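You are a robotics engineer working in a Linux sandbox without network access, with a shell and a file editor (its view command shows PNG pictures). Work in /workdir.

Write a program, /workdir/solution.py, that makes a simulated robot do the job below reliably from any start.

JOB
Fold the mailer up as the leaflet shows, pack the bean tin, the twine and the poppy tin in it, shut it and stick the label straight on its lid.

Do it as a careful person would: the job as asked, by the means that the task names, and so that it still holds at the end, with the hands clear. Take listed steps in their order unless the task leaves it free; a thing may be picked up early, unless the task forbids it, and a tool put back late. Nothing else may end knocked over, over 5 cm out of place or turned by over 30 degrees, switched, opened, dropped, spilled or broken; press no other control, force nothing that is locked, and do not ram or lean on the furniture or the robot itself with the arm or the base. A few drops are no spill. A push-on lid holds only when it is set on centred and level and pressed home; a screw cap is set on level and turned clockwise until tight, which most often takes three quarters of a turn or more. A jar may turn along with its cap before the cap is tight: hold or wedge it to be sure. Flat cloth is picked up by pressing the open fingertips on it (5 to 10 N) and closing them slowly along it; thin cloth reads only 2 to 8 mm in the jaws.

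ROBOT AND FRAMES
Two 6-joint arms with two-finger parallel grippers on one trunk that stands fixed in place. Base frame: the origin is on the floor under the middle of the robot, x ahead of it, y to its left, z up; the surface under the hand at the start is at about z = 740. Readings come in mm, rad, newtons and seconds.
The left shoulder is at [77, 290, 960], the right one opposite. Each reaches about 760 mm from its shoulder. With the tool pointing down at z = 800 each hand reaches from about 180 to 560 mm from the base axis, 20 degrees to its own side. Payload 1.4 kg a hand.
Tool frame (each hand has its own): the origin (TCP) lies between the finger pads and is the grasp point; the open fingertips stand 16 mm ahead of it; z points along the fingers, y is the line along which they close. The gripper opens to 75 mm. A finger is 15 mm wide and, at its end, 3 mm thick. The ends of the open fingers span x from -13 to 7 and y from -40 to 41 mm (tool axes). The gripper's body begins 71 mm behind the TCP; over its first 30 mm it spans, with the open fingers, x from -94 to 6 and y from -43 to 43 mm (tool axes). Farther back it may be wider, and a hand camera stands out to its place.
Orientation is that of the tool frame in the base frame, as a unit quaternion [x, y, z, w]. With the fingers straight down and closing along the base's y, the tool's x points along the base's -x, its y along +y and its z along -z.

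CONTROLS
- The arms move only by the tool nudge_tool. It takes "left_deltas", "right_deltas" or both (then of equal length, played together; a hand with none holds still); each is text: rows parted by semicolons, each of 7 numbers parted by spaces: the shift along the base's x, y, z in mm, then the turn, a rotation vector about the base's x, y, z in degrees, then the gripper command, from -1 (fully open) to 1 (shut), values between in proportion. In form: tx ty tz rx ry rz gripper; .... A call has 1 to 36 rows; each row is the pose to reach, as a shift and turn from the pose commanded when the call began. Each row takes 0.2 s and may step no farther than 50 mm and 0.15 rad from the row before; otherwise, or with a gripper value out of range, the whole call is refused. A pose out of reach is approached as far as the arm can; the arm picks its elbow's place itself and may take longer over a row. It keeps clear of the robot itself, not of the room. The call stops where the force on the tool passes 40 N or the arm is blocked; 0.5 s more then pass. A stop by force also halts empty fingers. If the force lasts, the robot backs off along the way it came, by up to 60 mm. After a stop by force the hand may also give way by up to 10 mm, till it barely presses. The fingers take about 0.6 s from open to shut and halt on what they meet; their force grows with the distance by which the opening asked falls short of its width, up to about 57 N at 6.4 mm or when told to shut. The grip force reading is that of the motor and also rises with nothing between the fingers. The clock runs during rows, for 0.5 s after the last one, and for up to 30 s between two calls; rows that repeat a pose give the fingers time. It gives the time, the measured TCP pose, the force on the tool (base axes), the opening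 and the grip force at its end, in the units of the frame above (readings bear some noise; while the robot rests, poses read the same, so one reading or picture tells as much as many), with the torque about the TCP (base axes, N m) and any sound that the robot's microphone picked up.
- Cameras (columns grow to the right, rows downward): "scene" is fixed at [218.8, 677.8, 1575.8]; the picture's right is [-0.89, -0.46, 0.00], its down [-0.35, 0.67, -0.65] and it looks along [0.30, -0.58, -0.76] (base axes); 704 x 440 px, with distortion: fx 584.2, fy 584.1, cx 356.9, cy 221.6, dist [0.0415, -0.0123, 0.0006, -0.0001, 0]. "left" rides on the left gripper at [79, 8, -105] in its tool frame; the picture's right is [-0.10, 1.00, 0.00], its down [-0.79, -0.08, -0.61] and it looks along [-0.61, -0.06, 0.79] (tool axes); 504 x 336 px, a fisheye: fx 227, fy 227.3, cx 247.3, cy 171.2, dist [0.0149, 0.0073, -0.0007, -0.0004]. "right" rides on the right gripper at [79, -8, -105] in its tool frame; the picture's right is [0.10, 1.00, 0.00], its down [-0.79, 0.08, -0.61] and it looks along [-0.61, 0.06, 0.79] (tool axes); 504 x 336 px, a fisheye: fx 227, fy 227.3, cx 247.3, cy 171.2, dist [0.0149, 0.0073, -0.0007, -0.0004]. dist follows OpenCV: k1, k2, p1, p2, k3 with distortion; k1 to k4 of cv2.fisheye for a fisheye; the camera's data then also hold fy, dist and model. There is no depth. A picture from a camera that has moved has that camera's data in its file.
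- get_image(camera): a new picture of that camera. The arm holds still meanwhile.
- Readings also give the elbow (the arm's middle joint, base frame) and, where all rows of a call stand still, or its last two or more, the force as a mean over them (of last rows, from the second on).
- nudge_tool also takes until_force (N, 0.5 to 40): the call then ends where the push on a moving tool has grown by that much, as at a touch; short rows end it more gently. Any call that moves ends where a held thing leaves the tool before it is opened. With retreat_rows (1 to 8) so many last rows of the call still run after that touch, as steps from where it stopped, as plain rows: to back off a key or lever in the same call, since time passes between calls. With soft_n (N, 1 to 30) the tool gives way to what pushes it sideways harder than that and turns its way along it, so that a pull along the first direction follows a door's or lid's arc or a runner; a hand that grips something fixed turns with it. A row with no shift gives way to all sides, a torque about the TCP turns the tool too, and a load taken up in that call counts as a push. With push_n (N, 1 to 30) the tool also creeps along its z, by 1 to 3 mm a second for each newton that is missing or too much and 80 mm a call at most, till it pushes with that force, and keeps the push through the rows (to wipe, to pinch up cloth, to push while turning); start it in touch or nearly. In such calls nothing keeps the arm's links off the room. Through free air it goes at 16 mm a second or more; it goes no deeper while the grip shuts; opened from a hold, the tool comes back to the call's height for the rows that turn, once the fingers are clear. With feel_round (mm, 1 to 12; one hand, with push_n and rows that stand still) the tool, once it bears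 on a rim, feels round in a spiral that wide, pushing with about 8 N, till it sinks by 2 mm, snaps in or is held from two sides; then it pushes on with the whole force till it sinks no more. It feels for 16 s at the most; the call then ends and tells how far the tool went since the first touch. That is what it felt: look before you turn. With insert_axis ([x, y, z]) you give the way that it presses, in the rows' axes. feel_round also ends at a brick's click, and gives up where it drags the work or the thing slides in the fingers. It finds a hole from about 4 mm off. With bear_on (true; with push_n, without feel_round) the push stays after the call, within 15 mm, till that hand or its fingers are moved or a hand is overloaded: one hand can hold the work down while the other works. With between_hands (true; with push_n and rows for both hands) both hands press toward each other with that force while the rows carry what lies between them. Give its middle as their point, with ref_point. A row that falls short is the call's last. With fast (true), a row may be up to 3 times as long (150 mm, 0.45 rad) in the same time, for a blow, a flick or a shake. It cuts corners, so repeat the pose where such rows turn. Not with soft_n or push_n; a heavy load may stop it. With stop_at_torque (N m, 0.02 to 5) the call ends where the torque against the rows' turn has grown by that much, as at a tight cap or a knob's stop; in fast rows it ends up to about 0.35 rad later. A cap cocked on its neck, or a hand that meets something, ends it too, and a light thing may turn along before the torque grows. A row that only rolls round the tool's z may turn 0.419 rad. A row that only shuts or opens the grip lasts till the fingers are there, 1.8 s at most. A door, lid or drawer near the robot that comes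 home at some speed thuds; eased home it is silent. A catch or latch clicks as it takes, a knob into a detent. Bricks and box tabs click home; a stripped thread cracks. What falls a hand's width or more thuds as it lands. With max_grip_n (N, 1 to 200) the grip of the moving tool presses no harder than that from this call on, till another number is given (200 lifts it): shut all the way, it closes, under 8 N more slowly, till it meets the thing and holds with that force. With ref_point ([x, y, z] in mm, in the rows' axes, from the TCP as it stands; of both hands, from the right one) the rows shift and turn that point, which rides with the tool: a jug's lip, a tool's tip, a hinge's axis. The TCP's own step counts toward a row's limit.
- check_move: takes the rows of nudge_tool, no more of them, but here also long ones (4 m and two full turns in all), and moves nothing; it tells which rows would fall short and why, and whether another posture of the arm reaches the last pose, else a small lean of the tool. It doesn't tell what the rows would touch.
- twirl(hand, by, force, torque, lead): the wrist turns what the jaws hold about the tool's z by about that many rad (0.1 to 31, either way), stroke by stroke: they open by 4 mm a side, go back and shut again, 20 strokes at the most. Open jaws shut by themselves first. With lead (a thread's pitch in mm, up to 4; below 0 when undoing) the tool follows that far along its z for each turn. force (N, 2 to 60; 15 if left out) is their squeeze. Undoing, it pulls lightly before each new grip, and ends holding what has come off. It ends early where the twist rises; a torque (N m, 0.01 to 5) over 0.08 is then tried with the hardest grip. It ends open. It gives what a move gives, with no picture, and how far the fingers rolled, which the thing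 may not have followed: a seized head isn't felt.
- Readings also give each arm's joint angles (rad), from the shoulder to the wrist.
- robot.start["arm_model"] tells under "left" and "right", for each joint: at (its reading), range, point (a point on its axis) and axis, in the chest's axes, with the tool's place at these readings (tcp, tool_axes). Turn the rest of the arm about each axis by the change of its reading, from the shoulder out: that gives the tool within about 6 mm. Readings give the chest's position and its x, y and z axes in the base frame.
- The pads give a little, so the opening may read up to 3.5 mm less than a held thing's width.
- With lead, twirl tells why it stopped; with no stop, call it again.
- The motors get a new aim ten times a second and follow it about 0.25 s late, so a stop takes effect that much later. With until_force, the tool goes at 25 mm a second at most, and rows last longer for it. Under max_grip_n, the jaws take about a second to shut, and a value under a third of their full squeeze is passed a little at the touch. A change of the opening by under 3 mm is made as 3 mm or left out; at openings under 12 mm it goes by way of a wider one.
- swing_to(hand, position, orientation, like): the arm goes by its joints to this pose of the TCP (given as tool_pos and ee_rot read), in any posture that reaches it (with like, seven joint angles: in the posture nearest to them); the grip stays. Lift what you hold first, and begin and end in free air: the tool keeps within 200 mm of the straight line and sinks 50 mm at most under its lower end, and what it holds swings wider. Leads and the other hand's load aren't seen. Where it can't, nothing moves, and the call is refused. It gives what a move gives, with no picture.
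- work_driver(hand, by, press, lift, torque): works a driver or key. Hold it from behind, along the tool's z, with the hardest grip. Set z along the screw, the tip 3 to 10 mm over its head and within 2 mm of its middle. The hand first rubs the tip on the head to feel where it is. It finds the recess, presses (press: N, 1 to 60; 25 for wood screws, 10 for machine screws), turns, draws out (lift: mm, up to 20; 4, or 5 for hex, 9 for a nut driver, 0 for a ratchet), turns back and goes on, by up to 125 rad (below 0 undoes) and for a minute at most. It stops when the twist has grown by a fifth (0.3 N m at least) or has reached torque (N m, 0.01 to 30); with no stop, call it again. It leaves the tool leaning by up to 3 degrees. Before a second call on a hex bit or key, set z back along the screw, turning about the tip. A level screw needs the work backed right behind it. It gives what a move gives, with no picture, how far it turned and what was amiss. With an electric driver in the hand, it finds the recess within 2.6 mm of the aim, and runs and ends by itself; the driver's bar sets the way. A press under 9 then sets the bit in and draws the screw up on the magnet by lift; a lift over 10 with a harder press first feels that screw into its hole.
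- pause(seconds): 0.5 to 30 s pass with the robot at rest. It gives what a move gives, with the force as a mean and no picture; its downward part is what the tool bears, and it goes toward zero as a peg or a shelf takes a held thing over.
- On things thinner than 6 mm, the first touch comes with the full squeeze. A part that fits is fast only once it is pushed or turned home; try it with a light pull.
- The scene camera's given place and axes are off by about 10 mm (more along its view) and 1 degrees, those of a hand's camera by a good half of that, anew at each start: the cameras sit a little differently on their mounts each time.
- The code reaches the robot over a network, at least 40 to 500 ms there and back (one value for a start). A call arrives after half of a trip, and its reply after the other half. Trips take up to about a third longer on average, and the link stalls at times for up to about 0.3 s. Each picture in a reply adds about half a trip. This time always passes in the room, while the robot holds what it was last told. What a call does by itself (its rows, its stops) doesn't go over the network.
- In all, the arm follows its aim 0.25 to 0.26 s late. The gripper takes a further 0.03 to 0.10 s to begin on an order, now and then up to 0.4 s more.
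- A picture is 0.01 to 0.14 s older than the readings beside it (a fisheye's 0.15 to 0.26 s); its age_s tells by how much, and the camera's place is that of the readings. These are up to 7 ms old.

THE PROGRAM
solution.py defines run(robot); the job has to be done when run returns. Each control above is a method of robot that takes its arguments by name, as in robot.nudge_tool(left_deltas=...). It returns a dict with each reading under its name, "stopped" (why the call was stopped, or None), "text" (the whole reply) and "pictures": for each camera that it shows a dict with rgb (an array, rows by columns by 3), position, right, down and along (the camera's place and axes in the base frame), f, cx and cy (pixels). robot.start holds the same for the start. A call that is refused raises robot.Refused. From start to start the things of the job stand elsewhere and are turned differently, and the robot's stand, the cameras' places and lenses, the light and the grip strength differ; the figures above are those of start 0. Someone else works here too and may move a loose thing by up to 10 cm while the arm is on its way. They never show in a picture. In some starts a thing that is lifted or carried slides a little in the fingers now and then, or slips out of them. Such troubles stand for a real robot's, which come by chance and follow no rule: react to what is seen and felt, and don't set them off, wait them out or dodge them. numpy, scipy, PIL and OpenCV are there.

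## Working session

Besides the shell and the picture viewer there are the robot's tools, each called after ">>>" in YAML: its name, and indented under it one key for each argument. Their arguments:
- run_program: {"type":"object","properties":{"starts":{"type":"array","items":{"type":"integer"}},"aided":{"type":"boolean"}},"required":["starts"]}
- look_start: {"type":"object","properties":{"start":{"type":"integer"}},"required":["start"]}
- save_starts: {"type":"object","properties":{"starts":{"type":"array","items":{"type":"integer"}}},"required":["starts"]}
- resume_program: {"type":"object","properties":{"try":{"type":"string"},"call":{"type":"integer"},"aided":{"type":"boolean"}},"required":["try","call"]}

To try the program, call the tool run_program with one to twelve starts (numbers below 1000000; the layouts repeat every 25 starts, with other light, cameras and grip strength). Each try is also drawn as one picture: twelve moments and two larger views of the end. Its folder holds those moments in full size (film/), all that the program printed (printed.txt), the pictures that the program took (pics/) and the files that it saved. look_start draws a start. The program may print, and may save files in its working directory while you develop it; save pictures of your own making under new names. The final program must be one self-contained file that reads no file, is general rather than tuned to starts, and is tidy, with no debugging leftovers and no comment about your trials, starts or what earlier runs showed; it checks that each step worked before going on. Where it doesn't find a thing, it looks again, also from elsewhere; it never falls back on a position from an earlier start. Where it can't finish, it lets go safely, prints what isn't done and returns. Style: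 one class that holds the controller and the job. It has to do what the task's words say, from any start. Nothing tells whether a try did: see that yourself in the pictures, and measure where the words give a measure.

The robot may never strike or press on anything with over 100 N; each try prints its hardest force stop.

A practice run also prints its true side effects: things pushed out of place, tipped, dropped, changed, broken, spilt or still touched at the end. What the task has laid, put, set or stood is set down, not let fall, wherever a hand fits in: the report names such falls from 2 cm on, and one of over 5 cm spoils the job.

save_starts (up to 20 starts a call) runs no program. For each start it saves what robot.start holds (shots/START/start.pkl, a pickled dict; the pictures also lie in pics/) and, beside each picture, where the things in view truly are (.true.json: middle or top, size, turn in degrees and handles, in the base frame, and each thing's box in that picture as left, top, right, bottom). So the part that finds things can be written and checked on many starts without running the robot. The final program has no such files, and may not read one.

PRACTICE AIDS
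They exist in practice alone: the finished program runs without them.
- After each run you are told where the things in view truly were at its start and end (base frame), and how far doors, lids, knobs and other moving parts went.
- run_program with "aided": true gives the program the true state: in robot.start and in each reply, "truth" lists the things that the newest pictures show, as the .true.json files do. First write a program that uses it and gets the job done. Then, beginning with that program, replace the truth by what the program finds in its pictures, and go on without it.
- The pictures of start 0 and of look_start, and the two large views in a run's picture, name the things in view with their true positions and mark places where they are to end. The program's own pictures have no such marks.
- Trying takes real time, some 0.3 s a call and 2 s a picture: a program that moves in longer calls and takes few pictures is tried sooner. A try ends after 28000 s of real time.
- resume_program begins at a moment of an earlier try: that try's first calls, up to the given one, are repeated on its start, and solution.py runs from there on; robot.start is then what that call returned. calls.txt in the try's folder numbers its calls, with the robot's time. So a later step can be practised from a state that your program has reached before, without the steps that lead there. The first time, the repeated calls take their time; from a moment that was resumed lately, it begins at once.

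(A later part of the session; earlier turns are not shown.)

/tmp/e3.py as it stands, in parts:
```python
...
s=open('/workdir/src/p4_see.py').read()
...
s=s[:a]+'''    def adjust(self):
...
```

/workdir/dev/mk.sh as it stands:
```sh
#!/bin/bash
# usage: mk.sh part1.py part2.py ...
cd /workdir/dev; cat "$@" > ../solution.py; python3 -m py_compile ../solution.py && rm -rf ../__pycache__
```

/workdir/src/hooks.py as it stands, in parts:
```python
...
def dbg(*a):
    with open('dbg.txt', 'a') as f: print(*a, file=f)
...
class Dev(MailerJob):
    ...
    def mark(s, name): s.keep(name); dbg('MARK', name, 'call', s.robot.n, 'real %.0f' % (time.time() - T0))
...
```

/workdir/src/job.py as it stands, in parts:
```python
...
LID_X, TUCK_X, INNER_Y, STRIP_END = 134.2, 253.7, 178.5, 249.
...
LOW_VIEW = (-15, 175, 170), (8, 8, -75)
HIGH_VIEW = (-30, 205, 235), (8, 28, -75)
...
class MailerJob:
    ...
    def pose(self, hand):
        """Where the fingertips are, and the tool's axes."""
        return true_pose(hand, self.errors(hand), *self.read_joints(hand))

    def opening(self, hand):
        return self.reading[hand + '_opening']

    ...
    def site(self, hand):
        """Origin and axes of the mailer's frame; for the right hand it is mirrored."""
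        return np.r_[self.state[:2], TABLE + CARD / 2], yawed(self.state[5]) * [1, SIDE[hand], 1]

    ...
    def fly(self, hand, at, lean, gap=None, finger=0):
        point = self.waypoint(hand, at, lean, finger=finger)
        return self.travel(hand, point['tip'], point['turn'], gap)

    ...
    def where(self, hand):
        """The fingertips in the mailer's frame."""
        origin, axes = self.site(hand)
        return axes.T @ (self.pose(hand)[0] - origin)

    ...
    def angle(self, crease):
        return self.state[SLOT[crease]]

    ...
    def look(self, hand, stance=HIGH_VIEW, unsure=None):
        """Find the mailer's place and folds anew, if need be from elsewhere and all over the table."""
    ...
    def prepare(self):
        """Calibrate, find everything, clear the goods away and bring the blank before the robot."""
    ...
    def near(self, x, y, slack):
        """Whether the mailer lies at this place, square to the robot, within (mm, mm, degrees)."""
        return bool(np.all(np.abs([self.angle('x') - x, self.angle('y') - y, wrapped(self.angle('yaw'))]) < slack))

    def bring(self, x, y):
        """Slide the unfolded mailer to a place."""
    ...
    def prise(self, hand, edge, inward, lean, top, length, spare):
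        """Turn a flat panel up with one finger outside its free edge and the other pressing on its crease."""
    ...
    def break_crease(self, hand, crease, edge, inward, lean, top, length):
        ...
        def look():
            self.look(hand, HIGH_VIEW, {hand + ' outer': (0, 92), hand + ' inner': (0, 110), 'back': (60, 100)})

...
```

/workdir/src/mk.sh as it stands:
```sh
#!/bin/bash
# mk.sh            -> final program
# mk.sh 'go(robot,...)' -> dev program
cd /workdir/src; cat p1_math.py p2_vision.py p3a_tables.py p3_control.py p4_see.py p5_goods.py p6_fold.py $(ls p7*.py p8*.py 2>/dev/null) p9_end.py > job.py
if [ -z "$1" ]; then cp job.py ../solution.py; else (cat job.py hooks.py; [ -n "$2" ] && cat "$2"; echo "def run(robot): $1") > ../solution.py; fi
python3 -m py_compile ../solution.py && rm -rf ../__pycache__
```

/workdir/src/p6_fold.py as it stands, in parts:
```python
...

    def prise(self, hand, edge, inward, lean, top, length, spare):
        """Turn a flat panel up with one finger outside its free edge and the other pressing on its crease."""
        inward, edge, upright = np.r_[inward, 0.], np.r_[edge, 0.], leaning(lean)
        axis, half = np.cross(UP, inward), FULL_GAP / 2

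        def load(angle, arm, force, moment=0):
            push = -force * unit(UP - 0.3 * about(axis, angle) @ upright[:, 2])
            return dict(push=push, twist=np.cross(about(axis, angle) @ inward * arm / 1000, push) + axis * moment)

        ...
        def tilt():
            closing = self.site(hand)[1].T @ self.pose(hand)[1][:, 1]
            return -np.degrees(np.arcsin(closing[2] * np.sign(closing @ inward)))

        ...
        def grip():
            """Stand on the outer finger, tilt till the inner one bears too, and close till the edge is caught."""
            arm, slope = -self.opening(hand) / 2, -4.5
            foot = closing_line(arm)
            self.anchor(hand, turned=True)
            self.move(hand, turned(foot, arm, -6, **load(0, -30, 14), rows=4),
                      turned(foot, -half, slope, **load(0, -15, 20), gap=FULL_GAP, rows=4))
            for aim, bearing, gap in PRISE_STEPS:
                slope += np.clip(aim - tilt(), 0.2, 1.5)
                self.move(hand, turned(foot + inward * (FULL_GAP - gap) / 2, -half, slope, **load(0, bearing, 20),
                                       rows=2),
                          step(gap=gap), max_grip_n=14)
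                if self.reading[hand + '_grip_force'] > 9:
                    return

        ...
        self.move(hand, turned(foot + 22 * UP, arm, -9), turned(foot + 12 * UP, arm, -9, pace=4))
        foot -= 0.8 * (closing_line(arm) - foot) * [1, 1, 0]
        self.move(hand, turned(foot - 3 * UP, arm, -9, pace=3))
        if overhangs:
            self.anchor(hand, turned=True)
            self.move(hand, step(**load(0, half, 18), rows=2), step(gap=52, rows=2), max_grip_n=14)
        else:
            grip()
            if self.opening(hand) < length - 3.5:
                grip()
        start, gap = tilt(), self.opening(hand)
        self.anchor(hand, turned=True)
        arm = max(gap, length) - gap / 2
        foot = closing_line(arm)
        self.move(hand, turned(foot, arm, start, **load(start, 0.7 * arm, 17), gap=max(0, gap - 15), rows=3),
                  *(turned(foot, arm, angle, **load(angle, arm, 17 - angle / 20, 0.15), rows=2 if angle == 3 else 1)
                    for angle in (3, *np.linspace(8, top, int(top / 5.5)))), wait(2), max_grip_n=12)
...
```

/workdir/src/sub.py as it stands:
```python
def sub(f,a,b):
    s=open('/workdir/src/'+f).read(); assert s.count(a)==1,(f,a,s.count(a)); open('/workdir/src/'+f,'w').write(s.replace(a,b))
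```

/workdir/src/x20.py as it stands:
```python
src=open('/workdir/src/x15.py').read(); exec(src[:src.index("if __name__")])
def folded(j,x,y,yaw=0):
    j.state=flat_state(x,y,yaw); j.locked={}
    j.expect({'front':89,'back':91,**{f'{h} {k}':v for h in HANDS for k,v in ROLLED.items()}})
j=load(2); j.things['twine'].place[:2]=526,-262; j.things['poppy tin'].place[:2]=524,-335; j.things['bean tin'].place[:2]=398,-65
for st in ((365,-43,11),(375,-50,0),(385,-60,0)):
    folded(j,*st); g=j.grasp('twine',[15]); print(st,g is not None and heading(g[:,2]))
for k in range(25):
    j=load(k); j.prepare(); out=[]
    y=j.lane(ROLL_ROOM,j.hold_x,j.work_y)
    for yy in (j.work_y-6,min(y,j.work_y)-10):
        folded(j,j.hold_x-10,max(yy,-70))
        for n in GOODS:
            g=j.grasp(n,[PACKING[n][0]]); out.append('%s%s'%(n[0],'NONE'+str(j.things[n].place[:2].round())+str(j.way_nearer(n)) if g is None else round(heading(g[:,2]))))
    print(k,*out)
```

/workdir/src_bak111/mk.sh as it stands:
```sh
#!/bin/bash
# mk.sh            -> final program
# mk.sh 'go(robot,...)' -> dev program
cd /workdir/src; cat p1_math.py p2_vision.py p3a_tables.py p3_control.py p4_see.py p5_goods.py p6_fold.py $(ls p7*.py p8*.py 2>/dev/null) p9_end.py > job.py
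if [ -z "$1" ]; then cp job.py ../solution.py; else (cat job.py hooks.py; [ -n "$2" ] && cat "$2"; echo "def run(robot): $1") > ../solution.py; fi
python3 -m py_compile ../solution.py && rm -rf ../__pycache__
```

```bash
cd /workdir/src; cp job.py /tmp/job_new.py; cp ../final_v2.py job.py; python3 x20.py | cut -c1-110 > /tmp/old.txt; cp /tmp/job_new.py job.py; python3 x20.py | cut -c1-110 > /tmp/new.txt; diff /tmp/old.txt /tmp/new.txt; 
cat > /tmp/ex1.py <<'EOF'
def probe(d):
    d.quiet = ('slide', 'pick', 'clear_away', 'hover'); d.detail = ('prise', 'grip')
    d.prepare(); d.mark('prepare')
    d.look('right', LOW_VIEW)
    d.break_crease('right', 'front', (-134.3, 70), (1, 0), (0, 10, -90), 45, 73)
    for hand in ('right', 'left'):
        d.break_crease(hand, hand + ' inner', (0, STRIP_END), (0, -1), (14, 0, 0), 50, 70.5)
    if not d.near(d.work_x, d.work_y, (22, 26, 7)): d.bring(d.work_x, d.work_y)
    d.fly('left', *HIGH_VIEW); d.mark('back')
    for k in range(3):
        dbg('----- attempt', k)
        d.prise('right', (131.4, 123), (-1, 0), (0, -5, -90), 62, 70, (5, 8, 3)[k % 3])
        d.look('right', LOW_VIEW, {'back': (-4, 40), 'base': (0, 28)})
        if d.angle('back') > 9: break
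EOF
./mk.sh "go(robot,extra=probe,until=$(( $(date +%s) + 1800 )))" /tmp/ex1.py
```

```text
1c1
< (365, -43, 11) 75.0
---
> (365, -43, 11) 59.99999999999999
3c3
< (385, -60, 0) 75.0
---
> (385, -60, 0) 59.99999999999999
7c7
< 3 bNONE[ 504. -276.](array([ 432., -264.,  740.]), np.True_) t60 p-44 bNONE[ 504. -276.](array([ 432., -264., 
---
> 3 bNONE[ 504. -276.](array([ 444., -280.,  740.]), np.True_) t60 p-44 bNONE[ 504. -276.](array([ 428., -312., 
9,10c9,10
< 5 b0 t-15 p0 b0 t-15 p0
< 6 b0 t60 pNONE[ 572. -356.](array([ 468., -264.,  740.]), np.False_) b0 t60 pNONE[ 572. -356.](array([ 468., -
---
> 5 b0 t0 p0 b0 t0 p0
> 6 b0 t60 pNONE[ 572. -356.](array([ 432., -296.,  740.]), np.False_) b0 t60 pNONE[ 572. -356.](array([ 432., -
21c21
< 17 b0 t-15 p0 b0 t-15 p0
---
> 17 b0 t0 p0 b0 t0 p0
25c25
< 21 bNONE[ 572. -292.](array([ 572., -260.,  740.]), np.True_) t-15 pNONE[ 560. -356.](array([ 432., -352.,  74
---
> 21 bNONE[ 572. -292.](array([ 572., -260.,  740.]), np.True_) t0 pNONE[ 560. -356.](array([ 432., -352.,  740.
```

>>> run_program:
  starts: [4006,4010,3009]
  aided: true

```text
start 4006: the program ran to its end; ended at 608 s after 308 calls; force stops 0; side effects: none; picture: runs/112_start4006/film.png
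truly, at the start (base frame, mm): mailer middle [394.0, -23.0, 741.0], turned -72.0 degrees; bean tin middle [582.0, -199.0, 748.0], turned 139.0 degrees; mailer inside top [398.0, -21.0, 743.0], turned -72.0 degrees; twine middle [496.0, -333.0, 749.0], turned -149.0 degrees; poppy tin middle [727.0, -262.0, 748.0], turned -112.0 degrees; label middle [597.0, 300.0, 815.0], turned -78.0 degrees; mailer left front ear middle [264.0, 63.0, 741.0], turned to -0.0 degrees (shut 90.0, open 0.0); mailer left outer wall middle [351.0, 105.0, 741.0], turned to 0.0 degrees (shut 90.0, open 0.0); mailer left wall top middle [339.0, 143.0, 741.0], turned to 0.0 degrees (shut 90.0, open 0.0); mailer left inner wall middle [326.0, 180.0, 741.0], turned to 0.0 degrees (shut 90.0, open 0.0); mailer front wall middle [301.0, -54.0, 741.0], turned to 0.0 degrees (shut 90.0, open 0.0); mailer left back ear middle [447.0, 124.0, 741.0], turned to 0.0 degrees (shut 90.0, open 0.0); mailer back wall middle [487.0, 8.0, 741.0], turned to -0.0 degrees (shut 90.0, open 0.0); mailer right front ear middle [341.0, -170.0, 741.0], turned to -0.0 degrees (shut 90.0, open 0.0); mailer right outer wall middle [437.0, -151.0, 741.0], turned to -0.0 degrees (shut 90.0, open 0.0); mailer left lid wing middle [542.0, 147.0, 741.0], turned to 0.0 degrees (shut 90.0, open 0.0)
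truly, at the end (base frame, mm): mailer middle [348.0, -54.0, 742.0], turned -98.0 degrees; bean tin middle [559.0, -287.0, 748.0], turned 178.0 degrees; mailer inside top [352.0, -55.0, 743.0], turned -98.0 degrees; twine middle [496.0, -333.0, 749.0], turned -149.0 degrees; poppy tin middle [578.0, -359.0, 748.0], turned -175.0 degrees; label middle [597.0, 300.0, 815.0], turned -78.0 degrees; mailer right inner wall middle [318.0, -264.0, 755.0], turned to 21.8 degrees (shut 90.0, open 0.0); mailer right wall top middle [324.0, -227.0, 742.0], turned to 0.1 degrees (shut 90.0, open 0.0); mailer right outer wall middle [329.0, -188.0, 741.0], turned to -0.0 degrees (shut 90.0, open 0.0); mailer right front ear middle [237.0, -163.0, 754.0], turned to 0.0 degrees (shut 90.0, open 0.0); mailer right back ear middle [426.0, -189.0, 742.0], turned to 0.0 degrees (shut 90.0, open 0.0); mailer left inner wall middle [377.0, 155.0, 755.0], turned to 22.8 degrees (shut 90.0, open 0.0); mailer left wall top middle [372.0, 119.0, 742.0], turned to -0.1 degrees (shut 90.0, open 0.0); mailer left front ear middle [271.0, 80.0, 754.0], turned to 0.0 degrees (shut 90.0, open 0.0); mailer left outer wall middle [366.0, 79.0, 742.0], turned to 0.0 degrees (shut 90.0, open 0.0); mailer front wall middle [253.0, -41.0, 755.0], turned to 21.5 degrees (shut 90.0, open 0.0)
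truly, parts that move: mailer left front ear turns from 90 (shut) to 0 (open) degrees: -0 at the start, -0 to -0 on the way, 0 at the end; mailer left outer wall turns from 90 (shut) to 0 (open) degrees: 0 at the start, 0 to 0 on the way, 0 at the end; mailer left wall top turns from 90 (shut) to 0 (open) degrees: 0 at the start, -0.2 to 0.4 on the way, -0.1 at the end; mailer left inner wall turns from 90 (shut) to 0 (open) degrees: 0 at the start, 0 to 52.5 on the way, 22.8 at the end; mailer front wall turns from 90 (shut) to 0 (open) degrees: 0 at the start, 0 to 52.4 on the way, 21.5 at the end; mailer left back ear turns from 90 (shut) to 0 (open) degrees: 0 at the start, 0 to 0 on the way, 0 at the end; mailer back wall turns from 90 (shut) to 0 (open) degrees: -0 at the start, -0.1 to -0 on the way, -0 at the end; mailer right front ear turns from 90 (shut) to 0 (open) degrees: -0 at the start, -0 to -0 on the way, 0 at the end

start 4010: the program ran to its end; ended at 515 s after 252 calls; force stops 0; side effects: none; picture: runs/112_start4010/film.png
truly, at the start (base frame, mm): mailer middle [423.0, 41.0, 741.0], turned -91.0 degrees; bean tin middle [364.0, -299.0, 748.0], turned -119.0 degrees; mailer inside top [427.0, 41.0, 743.0], turned -91.0 degrees; twine middle [490.0, -283.0, 749.0], turned 148.0 degrees; poppy tin middle [539.0, -181.0, 748.0], turned -108.0 degrees; label middle [574.0, 404.0, 815.0], turned -80.0 degrees; mailer left front ear middle [327.0, 165.0, 741.0], turned to -0.0 degrees (shut 90.0, open 0.0); mailer front wall middle [325.0, 42.0, 741.0], turned to 0.0 degrees (shut 90.0, open 0.0); mailer left outer wall middle [424.0, 176.0, 741.0], turned to 0.0 degrees (shut 90.0, open 0.0); mailer left wall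 top middle [425.0, 216.0, 741.0], turned to 0.0 degrees (shut 90.0, open 0.0); mailer left inner wall middle [425.0, 255.0, 741.0], turned to 0.0 degrees (shut 90.0, open 0.0); mailer left back ear middle [521.0, 163.0, 741.0], turned to 0.0 degrees (shut 90.0, open 0.0); mailer right front ear middle [325.0, -81.0, 741.0], turned to -0.0 degrees (shut 90.0, open 0.0); mailer back wall middle [521.0, 40.0, 741.0], turned to -0.0 degrees (shut 90.0, open 0.0); mailer right outer wall middle [421.0, -94.0, 741.0], turned to 0.0 degrees (shut 90.0, open 0.0); mailer right wall top middle [421.0, -134.0, 741.0], turned to 0.0 degrees (shut 90.0, open 0.0)
truly, at the end (base frame, mm): mailer middle [380.0, 10.0, 757.0], turned -90.0 degrees; bean tin middle [537.0, -359.0, 748.0], turned 179.0 degrees; mailer inside top [384.0, 10.0, 757.0], turned -90.0 degrees; twine middle [490.0, -283.0, 749.0], turned 148.0 degrees; poppy tin middle [453.0, -357.0, 748.0], turned 179.0 degrees; label middle [574.0, 404.0, 815.0], turned -80.0 degrees; mailer right front ear middle [293.0, -113.0, 793.0], turned to 0.1 degrees (shut 90.0, open 0.0); mailer right inner wall middle [384.0, -202.0, 769.0], turned to 19.1 degrees (shut 90.0, open 0.0); mailer right wall top middle [381.0, -165.0, 757.0], turned to 0.1 degrees (shut 90.0, open 0.0); mailer right outer wall middle [381.0, -125.0, 757.0], turned to -0.0 degrees (shut 90.0, open 0.0); mailer right back ear middle [476.0, -112.0, 744.0], turned to 3.0 degrees (shut 90.0, open 0.0); mailer left inner wall middle [382.0, 222.0, 770.0], turned to 21.8 degrees (shut 90.0, open 0.0); mailer left front ear middle [291.0, 132.0, 793.0], turned to 0.0 degrees (shut 90.0, open 0.0); mailer front wall middle [291.0, 9.0, 793.0], turned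 to 21.5 degrees (shut 90.0, open 0.0); mailer left wall top middle [379.0, 185.0, 757.0], turned to -0.9 degrees (shut 90.0, open 0.0); mailer left outer wall middle [379.0, 145.0, 757.0], turned to 0.2 degrees (shut 90.0, open 0.0)
truly, parts that move: mailer left front ear turns from 90 (shut) to 0 (open) degrees: -0 at the start, -0 to -0 on the way, 0 at the end; mailer front wall turns from 90 (shut) to 0 (open) degrees: 0 at the start, 0 to 51.6 on the way, 21.5 at the end; mailer left outer wall turns from 90 (shut) to 0 (open) degrees: 0 at the start, 0 to 0.2 on the way, 0.2 at the end; mailer left wall top turns from 90 (shut) to 0 (open) degrees: 0 at the start, -0.9 to 0.3 on the way, -0.9 at the end; mailer left inner wall turns from 90 (shut) to 0 (open) degrees: 0 at the start, 0 to 52 on the way, 21.8 at the end; mailer left back ear turns from 90 (shut) to 0 (open) degrees: 0 at the start, 0 to 0 on the way, 0 at the end; mailer right front ear turns from 90 (shut) to 0 (open) degrees: -0 at the start, -0 to 0.1 on the way, 0.1 at the end; mailer back wall turns from 90 (shut) to 0 (open) degrees: -0 at the start, -0 to 58.1 on the way, 15.3 at the end

start 3009: the program ran to its end; ended at 529 s after 268 calls; force stops 0; side effects: none; picture: runs/112_start3009/film.png
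truly, at the start (base frame, mm): mailer middle [331.0, -93.0, 741.0], turned -76.0 degrees; bean tin middle [367.0, -428.0, 748.0], turned -147.0 degrees; mailer inside top [335.0, -92.0, 743.0], turned -76.0 degrees; twine middle [591.0, -384.0, 749.0], turned 123.0 degrees; poppy tin middle [536.0, -279.0, 748.0], turned -65.0 degrees; label middle [303.0, 336.0, 815.0], turned -123.0 degrees; mailer left outer wall middle [299.0, 38.0, 741.0], turned to 0.0 degrees (shut 90.0, open 0.0); mailer right inner wall middle [383.0, -301.0, 741.0], turned to 0.0 degrees (shut 90.0, open 0.0); mailer left wall top middle [289.0, 77.0, 741.0], turned to 0.0 degrees (shut 90.0, open 0.0); mailer left front ear middle [208.0, 3.0, 741.0], turned to -0.0 degrees (shut 90.0, open 0.0); mailer right wall top middle [374.0, -263.0, 741.0], turned to 0.0 degrees (shut 90.0, open 0.0); mailer left inner wall middle [280.0, 115.0, 741.0], turned to 0.0 degrees (shut 90.0, open 0.0); mailer right outer wall middle [364.0, -224.0, 741.0], turned to -0.0 degrees (shut 90.0, open 0.0); mailer right front ear middle [267.0, -235.0, 741.0], turned to -0.0 degrees (shut 90.0, open 0.0); mailer left back ear middle [396.0, 49.0, 741.0], turned to 0.0 degrees (shut 90.0, open 0.0); mailer front wall middle [237.0, -117.0, 741.0], turned to 0.0 degrees (shut 90.0, open 0.0)
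truly, at the end (base frame, mm): mailer middle [402.0, -49.0, 758.0], turned -89.0 degrees; bean tin middle [367.0, -428.0, 748.0], turned -147.0 degrees; mailer inside top [406.0, -49.0, 759.0], turned -89.0 degrees; twine middle [591.0, -384.0, 749.0], turned 123.0 degrees; poppy tin middle [515.0, -385.0, 748.0], turned 1.0 degrees; label middle [303.0, 336.0, 815.0], turned -123.0 degrees; mailer right front ear middle [316.0, -174.0, 793.0], turned to 0.3 degrees (shut 90.0, open 0.0); mailer right inner wall middle [410.0, -261.0, 770.0], turned to 19.9 degrees (shut 90.0, open 0.0); mailer right wall top middle [406.0, -224.0, 758.0], turned to 0.0 degrees (shut 90.0, open 0.0); mailer right outer wall middle [405.0, -184.0, 758.0], turned to -0.0 degrees (shut 90.0, open 0.0); mailer left front ear middle [309.0, 71.0, 793.0], turned to -0.1 degrees (shut 90.0, open 0.0); mailer right back ear middle [499.0, -169.0, 743.0], turned to 1.4 degrees (shut 90.0, open 0.0); mailer front wall middle [312.0, -51.0, 794.0], turned to 16.8 degrees (shut 90.0, open 0.0); mailer left inner wall middle [400.0, 163.0, 771.0], turned to 21.5 degrees (shut 90.0, open 0.0); mailer left wall top middle [397.0, 126.0, 758.0], turned to -1.1 degrees (shut 90.0, open 0.0); mailer left outer wall middle [398.0, 86.0, 758.0], turned to 0.2 degrees (shut 90.0, open 0.0)
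truly, parts that move: mailer left outer wall turns from 90 (shut) to 0 (open) degrees: 0 at the start, 0 to 0.2 on the way, 0.2 at the end; mailer right inner wall turns from 90 (shut) to 0 (open) degrees: 0 at the start, 0 to 52 on the way, 19.9 at the end; mailer left wall top turns from 90 (shut) to 0 (open) degrees: 0 at the start, -1.1 to 0.3 on the way, -1.1 at the end; mailer left front ear turns from 90 (shut) to 0 (open) degrees: -0 at the start, -0.1 to -0 on the way, -0.1 at the end; mailer right wall top turns from 90 (shut) to 0 (open) degrees: 0 at the start, -0.6 to 0.3 on the way, 0 at the end; mailer left inner wall turns from 90 (shut) to 0 (open) degrees: 0 at the start, 0 to 52.5 on the way, 21.5 at the end; mailer right outer wall turns from 90 (shut) to 0 (open) degrees: -0 at the start, -0 to 0.5 on the way, -0 at the end; mailer right front ear turns from 90 (shut) to 0 (open) degrees: -0 at the start, -0 to 0.3 on the way, 0.3 at the end
```

```bash
cd /workdir/runs; for s in 4006 4010 3009; do echo == $s; grep -A3 calibrated 112_start$s/dbg.txt | tail -4 | cut -c1-200; sed -n '/MARK back/,$p' 112_start$s/dbg.txt | cut -c1-170; done
```

```text
== 4006
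calibrated {'left': '1.3', 'right': '3.0', 'scene': '0.1'} [379.6 -56.1  -2.6] ([377.0, -56.0, 741.0], -3.0)
    left lag [ 7.  27.  14.3 18.9 20.  17.2] bias [ 0.3 -4.3  0.9 -2.8 -0.1 -0.7] foot [ 1.8 -0.2 -4.5] cam [12.9  4.1 -5.5]
    right lag [ 8.6 23.8 17.5 17.4 16.2 22.5] bias [ 0.8 -2.4 -2.8 -0.   0.7  0.6] foot [-2.2  0.9  2.8] cam [-8.6  6.   6.3]
184 prepare l [-29. 204. 237.] err [ 1. -1.  2.] op 75 x=380
MARK back call 236 real 429
----- attempt 0
237 prise r [ 99. 120.  73.] err [-0. -3. -3.] op 75 tilt 9.3 gf 0 
238 prise r [ 99. 120.  18.] err [-1. -3. -0.] op 75 tilt 8.6 gf 0 
239 prise r [102. 125.   6.] err [ 2. -1.  4.] op 75 tilt 8.6 gf 0 
240 grip r [102. 124.   2.] err [ 1. -0. -2.] op 75 F [ 6. -2. 15.] 
241 grip r [102. 124.   1.] err [ 1. -1. -2.] op 75 F [ 3. -2. 15.] 
242 grip r [102. 124.   1.] err [ 3. -1. -2.] op 72 F [ 9. -2. 14.] 
243 grip r [100. 124.   1.] err [ 3. -0. -2.] op 65 F [ 7. -2. 16.] 
244 grip r [ 99. 124.   2.] err [ 4. -0. -1.] op 62 F [ 7. -1. 15.] 
245 grip r [ 97. 124.   2.] err [ 5. -1. -0.] op 58 F [ 1.  0. 16.] yaw=-1
246 grip r [ 96. 124.   3.] err [ 6. -1.  0.] op 52 F [ 5. -2. 16.] 
247 grip r [ 85. 125.   5.] err [-0.  1. -1.] op 74 F [ 4. -2. 15.] 
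248 grip r [ 85. 123.   4.] err [-0. -0. -1.] op 74 F [ 4. -3. 16.] 
249 grip r [ 87. 124.   3.] err [ 5. -0. -2.] op 70 F [ 3. -2. 14.] 
250 grip r [ 88. 124.   3.] err [ 8. -0. -2.] op 65 F [ 5. -1. 14.] 
251 grip r [ 88. 124.   3.] err [10.  0. -2.] op 62 F [ 8. -2. 13.] 
252 grip r [ 86. 124.   3.] err [11.  0. -2.] op 59 F [ 6. -2. 15.] 
253 grip r [ 84. 124.   3.] err [10.  0. -2.] op 53 F [ 7. -2. 15.] 
254 prise r [ 54. 124.  23.] err [ -6.  -0. -18.] op 37 F [ 3. -2.  7.] tilt -58.6 gf 0 x=365 yaw=-4
255 prise r [ 61. 122.  40.] err [ 1. -2. -1.] op 74 F [2. 0. 9.] tilt -62.9 gf 0 
256 prise r [ 93. 121. 113.] err [ 9. -3.  1.] op 75 tilt -2.2 gf 0 
260 LOOK r 570 0.99 back=-1 base=-0 | off:  | 
----- attempt 1
261 prise r [103. 122.  75.] err [ 1. -1. -1.] op 75 tilt 8.8 gf 0 
262 prise r [102. 121.  19.] err [-1. -2.  1.] op 75 tilt 9.0 gf 0 
263 prise r [104. 125.   7.] err [1. 1. 4.] op 75 tilt 8.9 gf 0 
264 grip r [104. 125.   2.] err [ 1. -0. -2.] op 74 F [ 6. -2. 15.] 
265 grip r [104. 124.   2.] err [ 1. -1. -2.] op 74 F [ 3. -1. 15.] 
266 grip r [104. 124.   1.] err [ 3. -1. -2.] op 71 F [ 8. -2. 15.] 
267 grip r [101. 124.   1.] err [ 3. -1. -2.] op 65 F [ 5. -2. 15.] 
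268 grip r [100. 124.   2.] err [ 4. -1. -1.] op 62 F [ 6. -2. 16.] 
269 grip r [ 99. 124.   2.] err [ 5. -1. -0.] op 58 F [ 5. -1. 16.] 
270 grip r [ 97. 124.   3.] err [ 5. -1.  0.] op 54 F [ 7. -2. 16.] 
271 grip r [ 87. 124.   4.] err [-0.  0. -1.] op 74 F [ 4. -1. 16.] 
272 grip r [ 87. 124.   4.] err [-0. -0. -1.] op 74 F [ 2. -1. 15.] 
273 grip r [ 88. 123.   4.] err [ 4. -1. -2.] op 71 F [ 3. -1. 14.] 
274 grip r [ 90. 123.   3.] err [ 8. -1. -2.] op 66 F [ 5. -3. 15.] 
275 grip r [ 89. 123.   3.] err [ 9. -0. -2.] op 60 F [ 6. -2. 15.] 
276 grip r [ 88. 123.   3.] err [10. -0. -2.] op 58 F [ 6. -1. 15.] 
277 grip r [ 87. 124.   3.] err [11. -0. -1.] op 54 F [ 7. -2. 13.] 
278 prise r [ 59. 123.  25.] err [ -5.  -1. -16.] op 40 F [ 5. -1.  8.] tilt -59.1 gf 0 x=358 yaw=-6
279 prise r [ 65. 121.  40.] err [ 1. -2. -1.] op 74 F [2. 0. 9.] tilt -62.8 gf 0 
280 prise r [ 95. 121. 114.] err [ 8. -2.  1.] op 75 tilt -2.2 gf 0 
284 LOOK r 573 0.99 back=-0 base=-0 | off: x+3 | 
----- attempt 2
285 prise r [ 98. 124.  73.] err [ 0.  1. -2.] op 75 tilt 8.7 gf 0 
286 prise r [ 97. 121.  18.] err [-1. -2.  0.] op 75 tilt 8.7 gf 0 
287 prise r [100. 125.   7.] err [2. 0. 4.] op 75 tilt 8.5 gf 0 
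288 grip r [100. 124.   2.] err [ 1. -1. -2.] op 75 F [ 5. -2. 16.] 
289 grip r [101. 124.   1.] err [ 2. -1. -2.] op 74 F [ 4. -1. 14.] 
290 grip r [101. 124.   1.] err [ 4. -1. -2.] op 72 F [ 6. -3. 14.] 
291 grip r [ 98. 124.   1.] err [ 4. -1. -2.] op 65 F [ 7. -2. 14.] 
292 grip r [ 97. 125.   2.] err [ 5. -0. -1.] op 63 F [ 6. -2. 16.] 
293 grip r [ 95. 124.   3.] err [ 5. -1.  0.] op 58 F [ 6. -2. 15.] 
294 grip r [ 94. 124.   3.] err [ 6. -1.  1.] op 54 F [ 6. -3. 15.] 
295 grip r [ 83. 124.   5.] err [-1. -0. -2.] op 75 F [ 4. -2. 15.] 
296 grip r [ 84. 124.   4.] err [-0. -0. -2.] op 75 F [ 2. -1. 14.] 
297 grip r [ 85. 124.   4.] err [ 4. -1. -2.] op 71 F [ 3. -3. 14.] 
298 grip r [ 87. 124.   3.] err [ 8. -1. -3.] op 67 F [ 4. -2. 14.] 
299 grip r [ 86. 124.   3.] err [ 9. -1. -2.] op 61 F [ 6. -2. 15.] 
300 grip r [ 86. 124.   3.] err [11. -0. -2.] op 58 F [ 6. -2. 14.] 
301 grip r [ 83. 124.   3.] err [10. -0. -2.] op 52 F [ 6. -0. 14.] 
302 prise r [ 53. 123.  23.] err [ -7.  -0. -19.] op 36 F [ 3. -2.  8.] tilt -58.4 gf 0 x=351 yaw=-8
303 prise r [ 60. 123.  40.] err [ 0. -1. -2.] op 74 F [2. 1. 8.] tilt -62.6 gf 0 
304 prise r [ 91. 122. 114.] err [ 8. -2.  1.] op 75 tilt -2.0 gf 0 
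308 LOOK r 550 0.99 back=0 base=-0 | off: x+2 | 
END 308 real 559
== 4010
calibrated {'left': '0.8', 'right': '1.4', 'scene': '0.1'} [398.   12.7  -0.6] ([385.0, 8.0, 741.0], -2.0)
    left lag [ 7.  24.8 18.5 14.3 18.2 17.6] bias [-0.5 -3.  -4.  -0.6  0.9  0.5] foot [ 2.3 -1.6  3. ] cam [ 2.2  1.4 -1.1]
    right lag [ 7.8 27.  17.5 19.4 15.3 19.4] bias [ 0.5 -2.8 -3.1 -0.7  2.2  0.4] foot [-2.4  2.3  0.8] cam [ 8.6  2.3 -1.6]
172 prepare l [-30. 207. 237.] err [0. 2. 2.] op 75 y=13
MARK back call 222 real 390
----- attempt 0
223 prise r [100. 119.  77.] err [ 1. -4.  1.] op 75 tilt 3.3 gf 0 
224 prise r [100. 122.  19.] err [ 1. -1.  1.] op 75 tilt 6.2 gf 0 
225 prise r [ 99. 122.   5.] err [ 1. -2.  2.] op 75 tilt 6.9 gf 0 
226 grip r [ 94. 122.   1.] err [-5.  0. -2.] op 74 F [ 6. -3. 17.] 
227 grip r [ 93. 122.  -0.] err [-6.  1. -2.] op 74 F [ 5. -5. 17.] 
228 grip r [ 93. 121.  -0.] err [-4. -0. -2.] op 72 F [ 5. -3. 16.] 
229 grip r [ 93. 122.   0.] err [-1.  1. -1.] op 71 F [ 6. -2. 17.] 
230 prise r [ 74. 122.  27.] err [ 1. -0. -5.] op 56 F [ 1. -1. 13.] tilt -61.7 gf 0 
231 prise r [ 77. 123.  36.] err [3. 0. 3.] op 74 F [ 1. -1. 13.] tilt -63.8 gf 0 
232 prise r [ 98. 121. 113.] err [ 5. -1.  2.] op 75 tilt -1.2 gf 0 
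236 LOOK r 649 0.97 back=0 base=0 | off:  | 
----- attempt 1
237 prise r [103. 124.  77.] err [ 1.  1. -0.] op 75 tilt 2.6 gf 0 
238 prise r [101. 123.  16.] err [-1. -0. -2.] op 75 tilt 6.6 gf 0 
239 prise r [102. 122.   3.] err [-1. -1.  0.] op 74 tilt 6.8 gf 0 
240 grip r [102. 121.   4.] err [-0. -1.  3.] op 74 F [-4.  2. 18.] 
241 grip r [ 96. 123.   0.] err [-6.  1. -1.] op 74 F [ 5. -3. 17.] 
242 grip r [ 96. 123.  -1.] err [-3.  1. -1.] op 71 F [ 8. -4. 17.] 
243 grip r [ 95. 123.  -0.] err [-2.  1. -1.] op 67 F [ 6. -3. 17.] 
244 grip r [ 95. 124.   1.] err [0. 2. 1.] op 67 F [ 7. -2. 16.] Rbe=2
245 grip r [ 95. 124.   1.] err [2. 2. 1.] op 67 F [ 7. -3. 17.] 
246 prise r [ 78. 124.  32.] err [ 3.  0. -2.] op 65 F [ 1. -1. 12.] tilt -62.4 gf 8 Rbe=14 back=58
247 prise r [ 79. 124.  36.] err [4. 0. 2.] op 74 F [ 0.  2. 14.] tilt -63.5 gf 0 Rbe=3 back=15 lid=-2
248 prise r [105. 122. 111.] err [10. -2. -1.] op 75 tilt -2.3 gf 0 tilt=14
252 LOOK r 633 0.96 back=15 base=15 | off: x-2 | 
END 252 real 455
== 3009
calibrated {'left': '2.6', 'right': '2.5', 'scene': '0.0'} [376.6 -58.7   2.8] ([387.0, -58.0, 742.0], 3.0)
    left lag [ 5.3 28.5 15.8 18.1 20.3 18.8] bias [-1.  -4.5 -0.1 -0.7 -0.  -0.8] foot [ 4.6 -0.8 -3.2] cam [ 2.4 -3.2 -1.2]
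    right lag [ 5.3 23.7 16.6 17.5 16.1 19. ] bias [ 0.2 -0.6 -1.6 -2.4  0.9 -1.1] foot [-4.5  1.3  1. ] cam [ 6.   3.3 -7.1]
163 prepare l [-34. 205. 237.] err [-4. -0.  2.] op 75 y=-59
MARK back call 217 real 377
----- attempt 0
218 prise r [ 98. 120.  75.] err [-1. -3. -1.] op 75 tilt 9.1 gf 0 
219 prise r [ 99. 120.  19.] err [-0. -3.  1.] op 75 tilt 8.6 gf 0 
220 prise r [100. 124.   5.] err [ 0. -2.  2.] op 74 tilt 9.2 gf 0 
221 grip r [ 99. 121.  -1.] err [-1. -3. -3.] op 74 F [ 6. -3. 17.] 
222 grip r [ 99. 121.  -2.] err [-1. -3. -3.] op 74 F [ 4. -2. 17.] 
223 grip r [ 98. 121.  -2.] err [ 2. -3. -3.] op 72 F [ 7. -2. 15.] 
224 grip r [ 96. 121.  -1.] err [ 2. -3. -2.] op 66 F [ 8. -2. 15.] 
225 grip r [ 96. 121.  -1.] err [ 3. -3. -1.] op 66 F [ 7. -2. 16.] 
226 grip r [ 91. 121.  -1.] err [ 0.  0. -2.] op 74 F [ 5. -2. 17.] 
227 grip r [ 91. 120.  -1.] err [ 0. -1. -2.] op 74 F [ 4. -1. 16.] 
228 grip r [ 91. 120.  -1.] err [ 2. -1. -2.] op 73 F [ 5. -1. 15.] 
229 prise r [ 69. 122.  26.] err [-2.  2. -6.] op 57 F [-1. -1. 15.] tilt -61.1 gf 0 back=2 x=366
230 prise r [ 72. 122.  34.] err [0. 2. 2.] op 74 F [-3.  1. 16.] tilt -62.8 gf 0 
231 prise r [102. 118. 109.] err [11. -2. -1.] op 75 tilt -2.2 gf 0 tilt=2
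235 LOOK r 658 0.97 back=2 base=2 | off: y+2 | 
----- attempt 1
236 prise r [106. 123.  73.] err [ 4. -0. -3.] op 75 tilt 8.7 gf 0 
237 prise r [104. 124.  18.] err [1. 1. 1.] op 75 tilt 8.5 gf 0 
238 prise r [103. 121.   4.] err [ 1. -1.  2.] op 75 tilt 8.7 gf 0 
239 grip r [102. 120.  -1.] err [-1. -1. -3.] op 75 F [ 5. -2. 16.] 
240 grip r [102. 120.  -2.] err [-0. -1. -3.] op 75 F [ 5. -2. 16.] 
241 grip r [101. 120.  -2.] err [ 1. -1. -3.] op 72 F [10. -2. 15.] 
242 grip r [ 99. 120.  -1.] err [ 1. -1. -2.] op 65 F [ 8. -2. 16.] 
243 grip r [ 97. 120.  -1.] err [ 2. -1. -2.] op 63 F [ 7. -2. 16.] 
244 grip r [ 97. 120.  -1.] err [ 4. -1. -1.] op 62 F [ 8. -1. 16.] tilt=0
245 grip r [ 90. 119.  -1.] err [-0. -1. -3.] op 75 F [ 5. -2. 16.] tilt=2
246 grip r [ 91. 119.  -2.] err [-0. -1. -3.] op 74 F [ 5. -2. 16.] 
247 grip r [ 92. 119.  -2.] err [ 4. -1. -3.] op 72 F [ 8. -2. 16.] tilt=0
248 prise r [ 69. 120.  26.] err [-4.  1. -5.] op 58 F [-2. -2. 14.] tilt -60.8 gf 0 
249 prise r [ 72. 120.  34.] err [-1.  1.  2.] op 74 F [-2. -1. 15.] tilt -62.7 gf 0 
250 prise r [102. 116. 109.] err [10. -3. -1.] op 75 tilt -2.4 gf 0 x=390 y=-49 yaw=1
254 LOOK r 660 0.97 back=1 base=1 | off: y+2 | 
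----- attempt 2
255 prise r [101. 123.  74.] err [ 3.  0. -2.] op 75 tilt 8.6 gf 0 
256 prise r [ 97. 123.  19.] err [-0. -0.  1.] op 75 tilt 8.5 gf 0 
257 prise r [ 96. 122.   5.] err [-1. -1.  2.] op 75 tilt 9.2 gf 0 
258 grip r [ 95. 120.  -1.] err [-1. -2. -3.] op 75 F [ 6. -3. 17.] 
259 grip r [ 95. 120.  -2.] err [-1. -2. -3.] op 74 F [ 2. -1. 16.] 
260 grip r [ 95. 120.  -2.] err [ 1. -2. -3.] op 72 F [ 8. -4. 16.] 
261 grip r [ 95. 120.  -2.] err [ 4. -2. -2.] op 67 F [ 7. -3. 17.] 
262 prise r [ 73. 122.  30.] err [-2.  2. -2.] op 65 F [-0. -2. 14.] tilt -61.8 gf 12 Rbe=11 back=61
263 prise r [ 75. 121.  34.] err [-0.  1.  2.] op 74 F [-1. -0. 15.] tilt -62.8 gf 0 Rbe=1 back=15 lid=-2
264 prise r [104. 117. 109.] err [10. -3. -0.] op 75 tilt -2.6 gf 0 tilt=15
268 LOOK r 639 0.95 back=16 base=15 | off: y+3 | 
END 268 real 480
```

```bash
cd /workdir/src; python3 - <<'EOF'
from sub import sub
f='p6_fold.py'
sub(f,"def prise(self, hand, edge, inward, lean, top, length, spare):","def prise(self, hand, edge, inward, lean, top, length, spare, slant=0, least=None):")
sub(f,"np.clip(aim - tilt(), 0.2, 1.5)","np.clip(aim + slant - tilt(), 0.2, 1.5)")
sub(f,"if self.opening(hand) < length - 3.5:","if self.opening(hand) < (least or length - 3.5):")
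EOF
cat > /tmp/ex2.py <<'EOF'
def probe(d):
    d.quiet = ('slide', 'pick', 'clear_away', 'hover'); d.detail = ('prise', 'grip')
    play = d.play
    def logged(hand, plan, **o):
        ok = play(hand, plan, **o); c = d.site(hand)[1].T @ d.pose(hand)[1][:, 1]
        if d.where(hand)[2] < 9: dbg('       t %.1f gf %.0f' % (np.degrees(np.arcsin(c[2])), d.reading[hand + '_grip_force']))
        return ok
    Dev.__getstate__ = lambda s: {k: v for k, v in s.__dict__.items() if k not in ('robot', 'views', 'looks', 'reading', 'play')}
    d.play = logged
    for k, (spare, slant, least) in enumerate(PLAN):
        dbg('----- attempt', k, spare, slant, least)
        if not d.near(d.work_x, d.work_y, (22, 26, 7)): d.bring(d.work_x, d.work_y); d.fly('left', *HIGH_VIEW)
        d.prise('right', (131.4, 123), (-1, 0), (0, -5, -90), 62, 70, spare, slant, least)
        d.look('right', LOW_VIEW, {'back': (-4, 40), 'base': (0, 28)})
        if d.angle('back') > 9: break
PLAN = ((6, -2, 1), (8, -2, 1), (6, -3.5, 1), (6, 1.5, 1))
EOF
./mk.sh "go(robot,state='112_start4006/back|112_start4010/back|112_start3009/back',extra=probe,until=$(( $(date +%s) + 2400 )))" /tmp/ex2.py; sed -n '234,238p' ../runs/112_start4006/calls.txt
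```

```text
234 486.2 s get_image
235 486.3 s get_image
236 488.0 s nudge_tool
237 490.4 s nudge_tool
238 492.8 s nudge_tool
```

>>> resume_program:
  try: "112_start4006"
  call: 236
  aided: true

```text
start 4006: the program ran to its end; ended at 607 s after 66 calls; force stops 0; side effects: none; picture: runs/113_start4006/film.png
truly, at the start (base frame, mm): mailer middle [394.0, -23.0, 741.0], turned -72.0 degrees; bean tin middle [582.0, -199.0, 748.0], turned 139.0 degrees; mailer inside top [398.0, -21.0, 743.0], turned -72.0 degrees; twine middle [496.0, -333.0, 749.0], turned -149.0 degrees; poppy tin middle [727.0, -262.0, 748.0], turned -112.0 degrees; label middle [597.0, 300.0, 815.0], turned -78.0 degrees; mailer left front ear middle [264.0, 63.0, 741.0], turned to -0.0 degrees (shut 90.0, open 0.0); mailer left outer wall middle [351.0, 105.0, 741.0], turned to 0.0 degrees (shut 90.0, open 0.0); mailer left wall top middle [339.0, 143.0, 741.0], turned to 0.0 degrees (shut 90.0, open 0.0); mailer left inner wall middle [326.0, 180.0, 741.0], turned to 0.0 degrees (shut 90.0, open 0.0); mailer front wall middle [301.0, -54.0, 741.0], turned to 0.0 degrees (shut 90.0, open 0.0); mailer left back ear middle [447.0, 124.0, 741.0], turned to 0.0 degrees (shut 90.0, open 0.0); mailer back wall middle [487.0, 8.0, 741.0], turned to -0.0 degrees (shut 90.0, open 0.0); mailer right front ear middle [341.0, -170.0, 741.0], turned to -0.0 degrees (shut 90.0, open 0.0); mailer right outer wall middle [437.0, -151.0, 741.0], turned to -0.0 degrees (shut 90.0, open 0.0); mailer left lid wing middle [542.0, 147.0, 741.0], turned to 0.0 degrees (shut 90.0, open 0.0)
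truly, at the end (base frame, mm): mailer middle [349.0, -56.0, 742.0], turned -95.0 degrees; bean tin middle [559.0, -287.0, 748.0], turned 178.0 degrees; mailer inside top [353.0, -56.0, 743.0], turned -95.0 degrees; twine middle [496.0, -333.0, 749.0], turned -149.0 degrees; poppy tin middle [578.0, -359.0, 748.0], turned -175.0 degrees; label middle [597.0, 300.0, 815.0], turned -78.0 degrees; mailer right inner wall middle [329.0, -267.0, 755.0], turned to 21.8 degrees (shut 90.0, open 0.0); mailer right wall top middle [332.0, -230.0, 742.0], turned to 0.0 degrees (shut 90.0, open 0.0); mailer right outer wall middle [336.0, -190.0, 742.0], turned to -0.0 degrees (shut 90.0, open 0.0); mailer right front ear middle [243.0, -169.0, 754.0], turned to 0.0 degrees (shut 90.0, open 0.0); mailer right back ear middle [433.0, -187.0, 742.0], turned to 0.0 degrees (shut 90.0, open 0.0); mailer left inner wall middle [369.0, 154.0, 755.0], turned to 22.7 degrees (shut 90.0, open 0.0); mailer left wall top middle [366.0, 118.0, 742.0], turned to -0.1 degrees (shut 90.0, open 0.0); mailer left front ear middle [267.0, 75.0, 754.0], turned to 0.0 degrees (shut 90.0, open 0.0); mailer left outer wall middle [362.0, 78.0, 742.0], turned to 0.0 degrees (shut 90.0, open 0.0); mailer front wall middle [254.0, -47.0, 755.0], turned to 21.6 degrees (shut 90.0, open 0.0)
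truly, parts that move: mailer left front ear turns from 90 (shut) to 0 (open) degrees: -0 at the start, -0 to -0 on the way, 0 at the end; mailer left outer wall turns from 90 (shut) to 0 (open) degrees: 0 at the start, 0 to 0 on the way, 0 at the end; mailer left wall top turns from 90 (shut) to 0 (open) degrees: 0 at the start, -0.2 to 0.4 on the way, -0.1 at the end; mailer left inner wall turns from 90 (shut) to 0 (open) degrees: 0 at the start, 0 to 52.5 on the way, 22.7 at the end; mailer front wall turns from 90 (shut) to 0 (open) degrees: 0 at the start, 0 to 52.4 on the way, 21.6 at the end; mailer left back ear turns from 90 (shut) to 0 (open) degrees: 0 at the start, 0 to 0 on the way, 0 at the end; mailer back wall turns from 90 (shut) to 0 (open) degrees: -0 at the start, -0 to 1.1 on the way, -0 at the end; mailer right front ear turns from 90 (shut) to 0 (open) degrees: -0 at the start, -0 to -0 on the way, 0 at the end
```

```bash
cd /workdir/runs; cut -c1-130 113_start4006/dbg.txt | sed 's/F \[[^]]*\] //' | awk '/^       t/{printf "%s", $0; next}{printf "\n%s", $0}' | tr -s ' '; grep -n "def anchor" -A14 ../src/p3_control.py; grep -n "def calibrate_hand" -A32 ../src/p4_see.py
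```

```text
----- attempt 0 6 -2 1 t 8.4 gf 0 t 3.6 gf 0 t 2.9 gf 0 t 2.5 gf 0 t 2.6 gf 0 t 2.6 gf 0 t 1.7 gf 9
246 logged r [ 98. 125. 2.] err [ 8. -0. -1.] op 61 yaw=-1 t 1.2 gf 9
247 logged r [ 74. 125. 27.] err [ -3. -0. -11.] op 45 x=369
253 LOOK r 569 0.98 back=-0 base=-0 | off: x+2 | 
----- attempt 1 8 -2 1
256 logged r [104. 122. 9.] err [ 2. -3. 6.] op 75 t 8.6 gf 0 t 3.7 gf 0 t 3.0 gf 0 t 1.7 gf 0
260 logged r [108. 121. 2.] err [10. -1. -3.] op 66 t 0.5 gf 3
261 logged r [108. 122. 3.] err [11. -0. -3.] op 62 t 0.2 gf 0
262 logged r [105. 122. 2.] err [11. -1. -3.] op 56 t 0.5 gf 0
263 logged r [104. 122. 3.] err [11. -1. -3.] op 53 t 0.0 gf 0
264 logged r [ 76. 121. 24.] err [ -5. -0. -17.] op 39 x=361 yaw=-4
270 LOOK r 574 0.99 back=-0 base=-0 | off: x+3 | 
----- attempt 2 6 -3.5 1
273 logged r [101. 120. 9.] err [ 0. -5. 6.] op 75 t 3.7 gf 0 t 3.3 gf 0 t 2.6 gf 1 t 2.2 gf 0 t 2.0 gf 12
279 logged r [ 76. 117. 27.] err [ -1. -1. -10.] op 47 x=359 y=-55
281 logged r [108. 115. 114.] err [11. -3. 1.] op 75 
285 LOOK r 558 0.98 back=0 base=-0 | off: x+2 | 
----- attempt 3 6 1.5 1 t 8.6 gf 0 t 3.2 gf 0 t 2.1 gf 0 t 1.1 gf 0 t 0.7 gf 0 t -0.2 gf 0 t -0.3 gf 0 t -1.2 gf 0
296 logged r [ 65. 124. 23.] err [ -6. -0. -18.] op 38 x=352
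298 logged r [102. 121. 114.] err [ 8. -3. 1.] op 75 
302 LOOK r 556 0.98 back=1 base=0 | off: x+3 | 
END 302 real 14480:    def anchor(self, hand, turned=False):
81-        """Make the place where the fingertips have come to rest their goal."""
82-        arm = self.arms[hand]
83-        tip, turn = self.pose(hand)
84-        arm.goal = tip, turn if turned else arm.goal[1]
85-        arm.joints = self.solve(hand, *arm.goal, arm.motion)
86-
87-    # ------------------------------------------------------------ moving
88-
89-    def solve(self, hand, tip, turn, motion):
90-        """Joint readings at which the fingertips really have this pose."""
91-        turn = within_reach(hand, tip, turn)
92-        aim, aim_turn = tip - turn @ TIP, turn
93-        for _ in range(3):
94-            got, got_turn = true_pose(hand, self.errors(hand), inverse(hand, aim, aim_turn)[0], motion)
216:    def calibrate_hand(self, hand, count):
217-        self.park(OTHER[hand])
218-        self.travel(hand, [350, 130 * SIDE[hand], 940], leaning((0, 0, 0)), FULL_GAP)
219-        good = 0
220-        for _ in range(2 * count):
221-            if good < count:
222-                self.sweep(hand, self.viewpoint(hand))
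223-                self.learn_friction(hand)
224-                good += self.learn(self.see(hand))
225-        self.travel(hand, [350, 130 * SIDE[hand], 960], leaning((0, 0, 0)))
226-        self.travel(hand, [300, 300 * SIDE[hand], 985], leaning((0, 0, 0)))
227-        return good == count
228-
229-    def survey_table(self, view):
230-        """How far the table is free behind the mailer in this view, and its near and right edges as seen from above."""
231-        x, y = map_points()[:, 0, 0], map_points()[0, :, 1]
232-        lane = table_top(view)[x > 600][:, (y > -130) & (y < 60)]
233-        above = self.overlook('right', 400, 290, 90)
234-        wood = table_top(above) & (from_above(above, above.wood) > 0.5)
235-        columns, rows = wood[:, (y > -360) & (y < -210)].T, wood[(x > 340) & (x < 650)]
236-        self.table = Record(near=np.percentile(x[columns[columns.any(1)].argmax(1)], 25),
237-                            right=np.median(y[rows[rows.any(1)].argmax(1)]),
238-                            far=np.percentile(x[x > 600][lane.argmin(0)], 35) - MAP_CELL / 2)
239-
```

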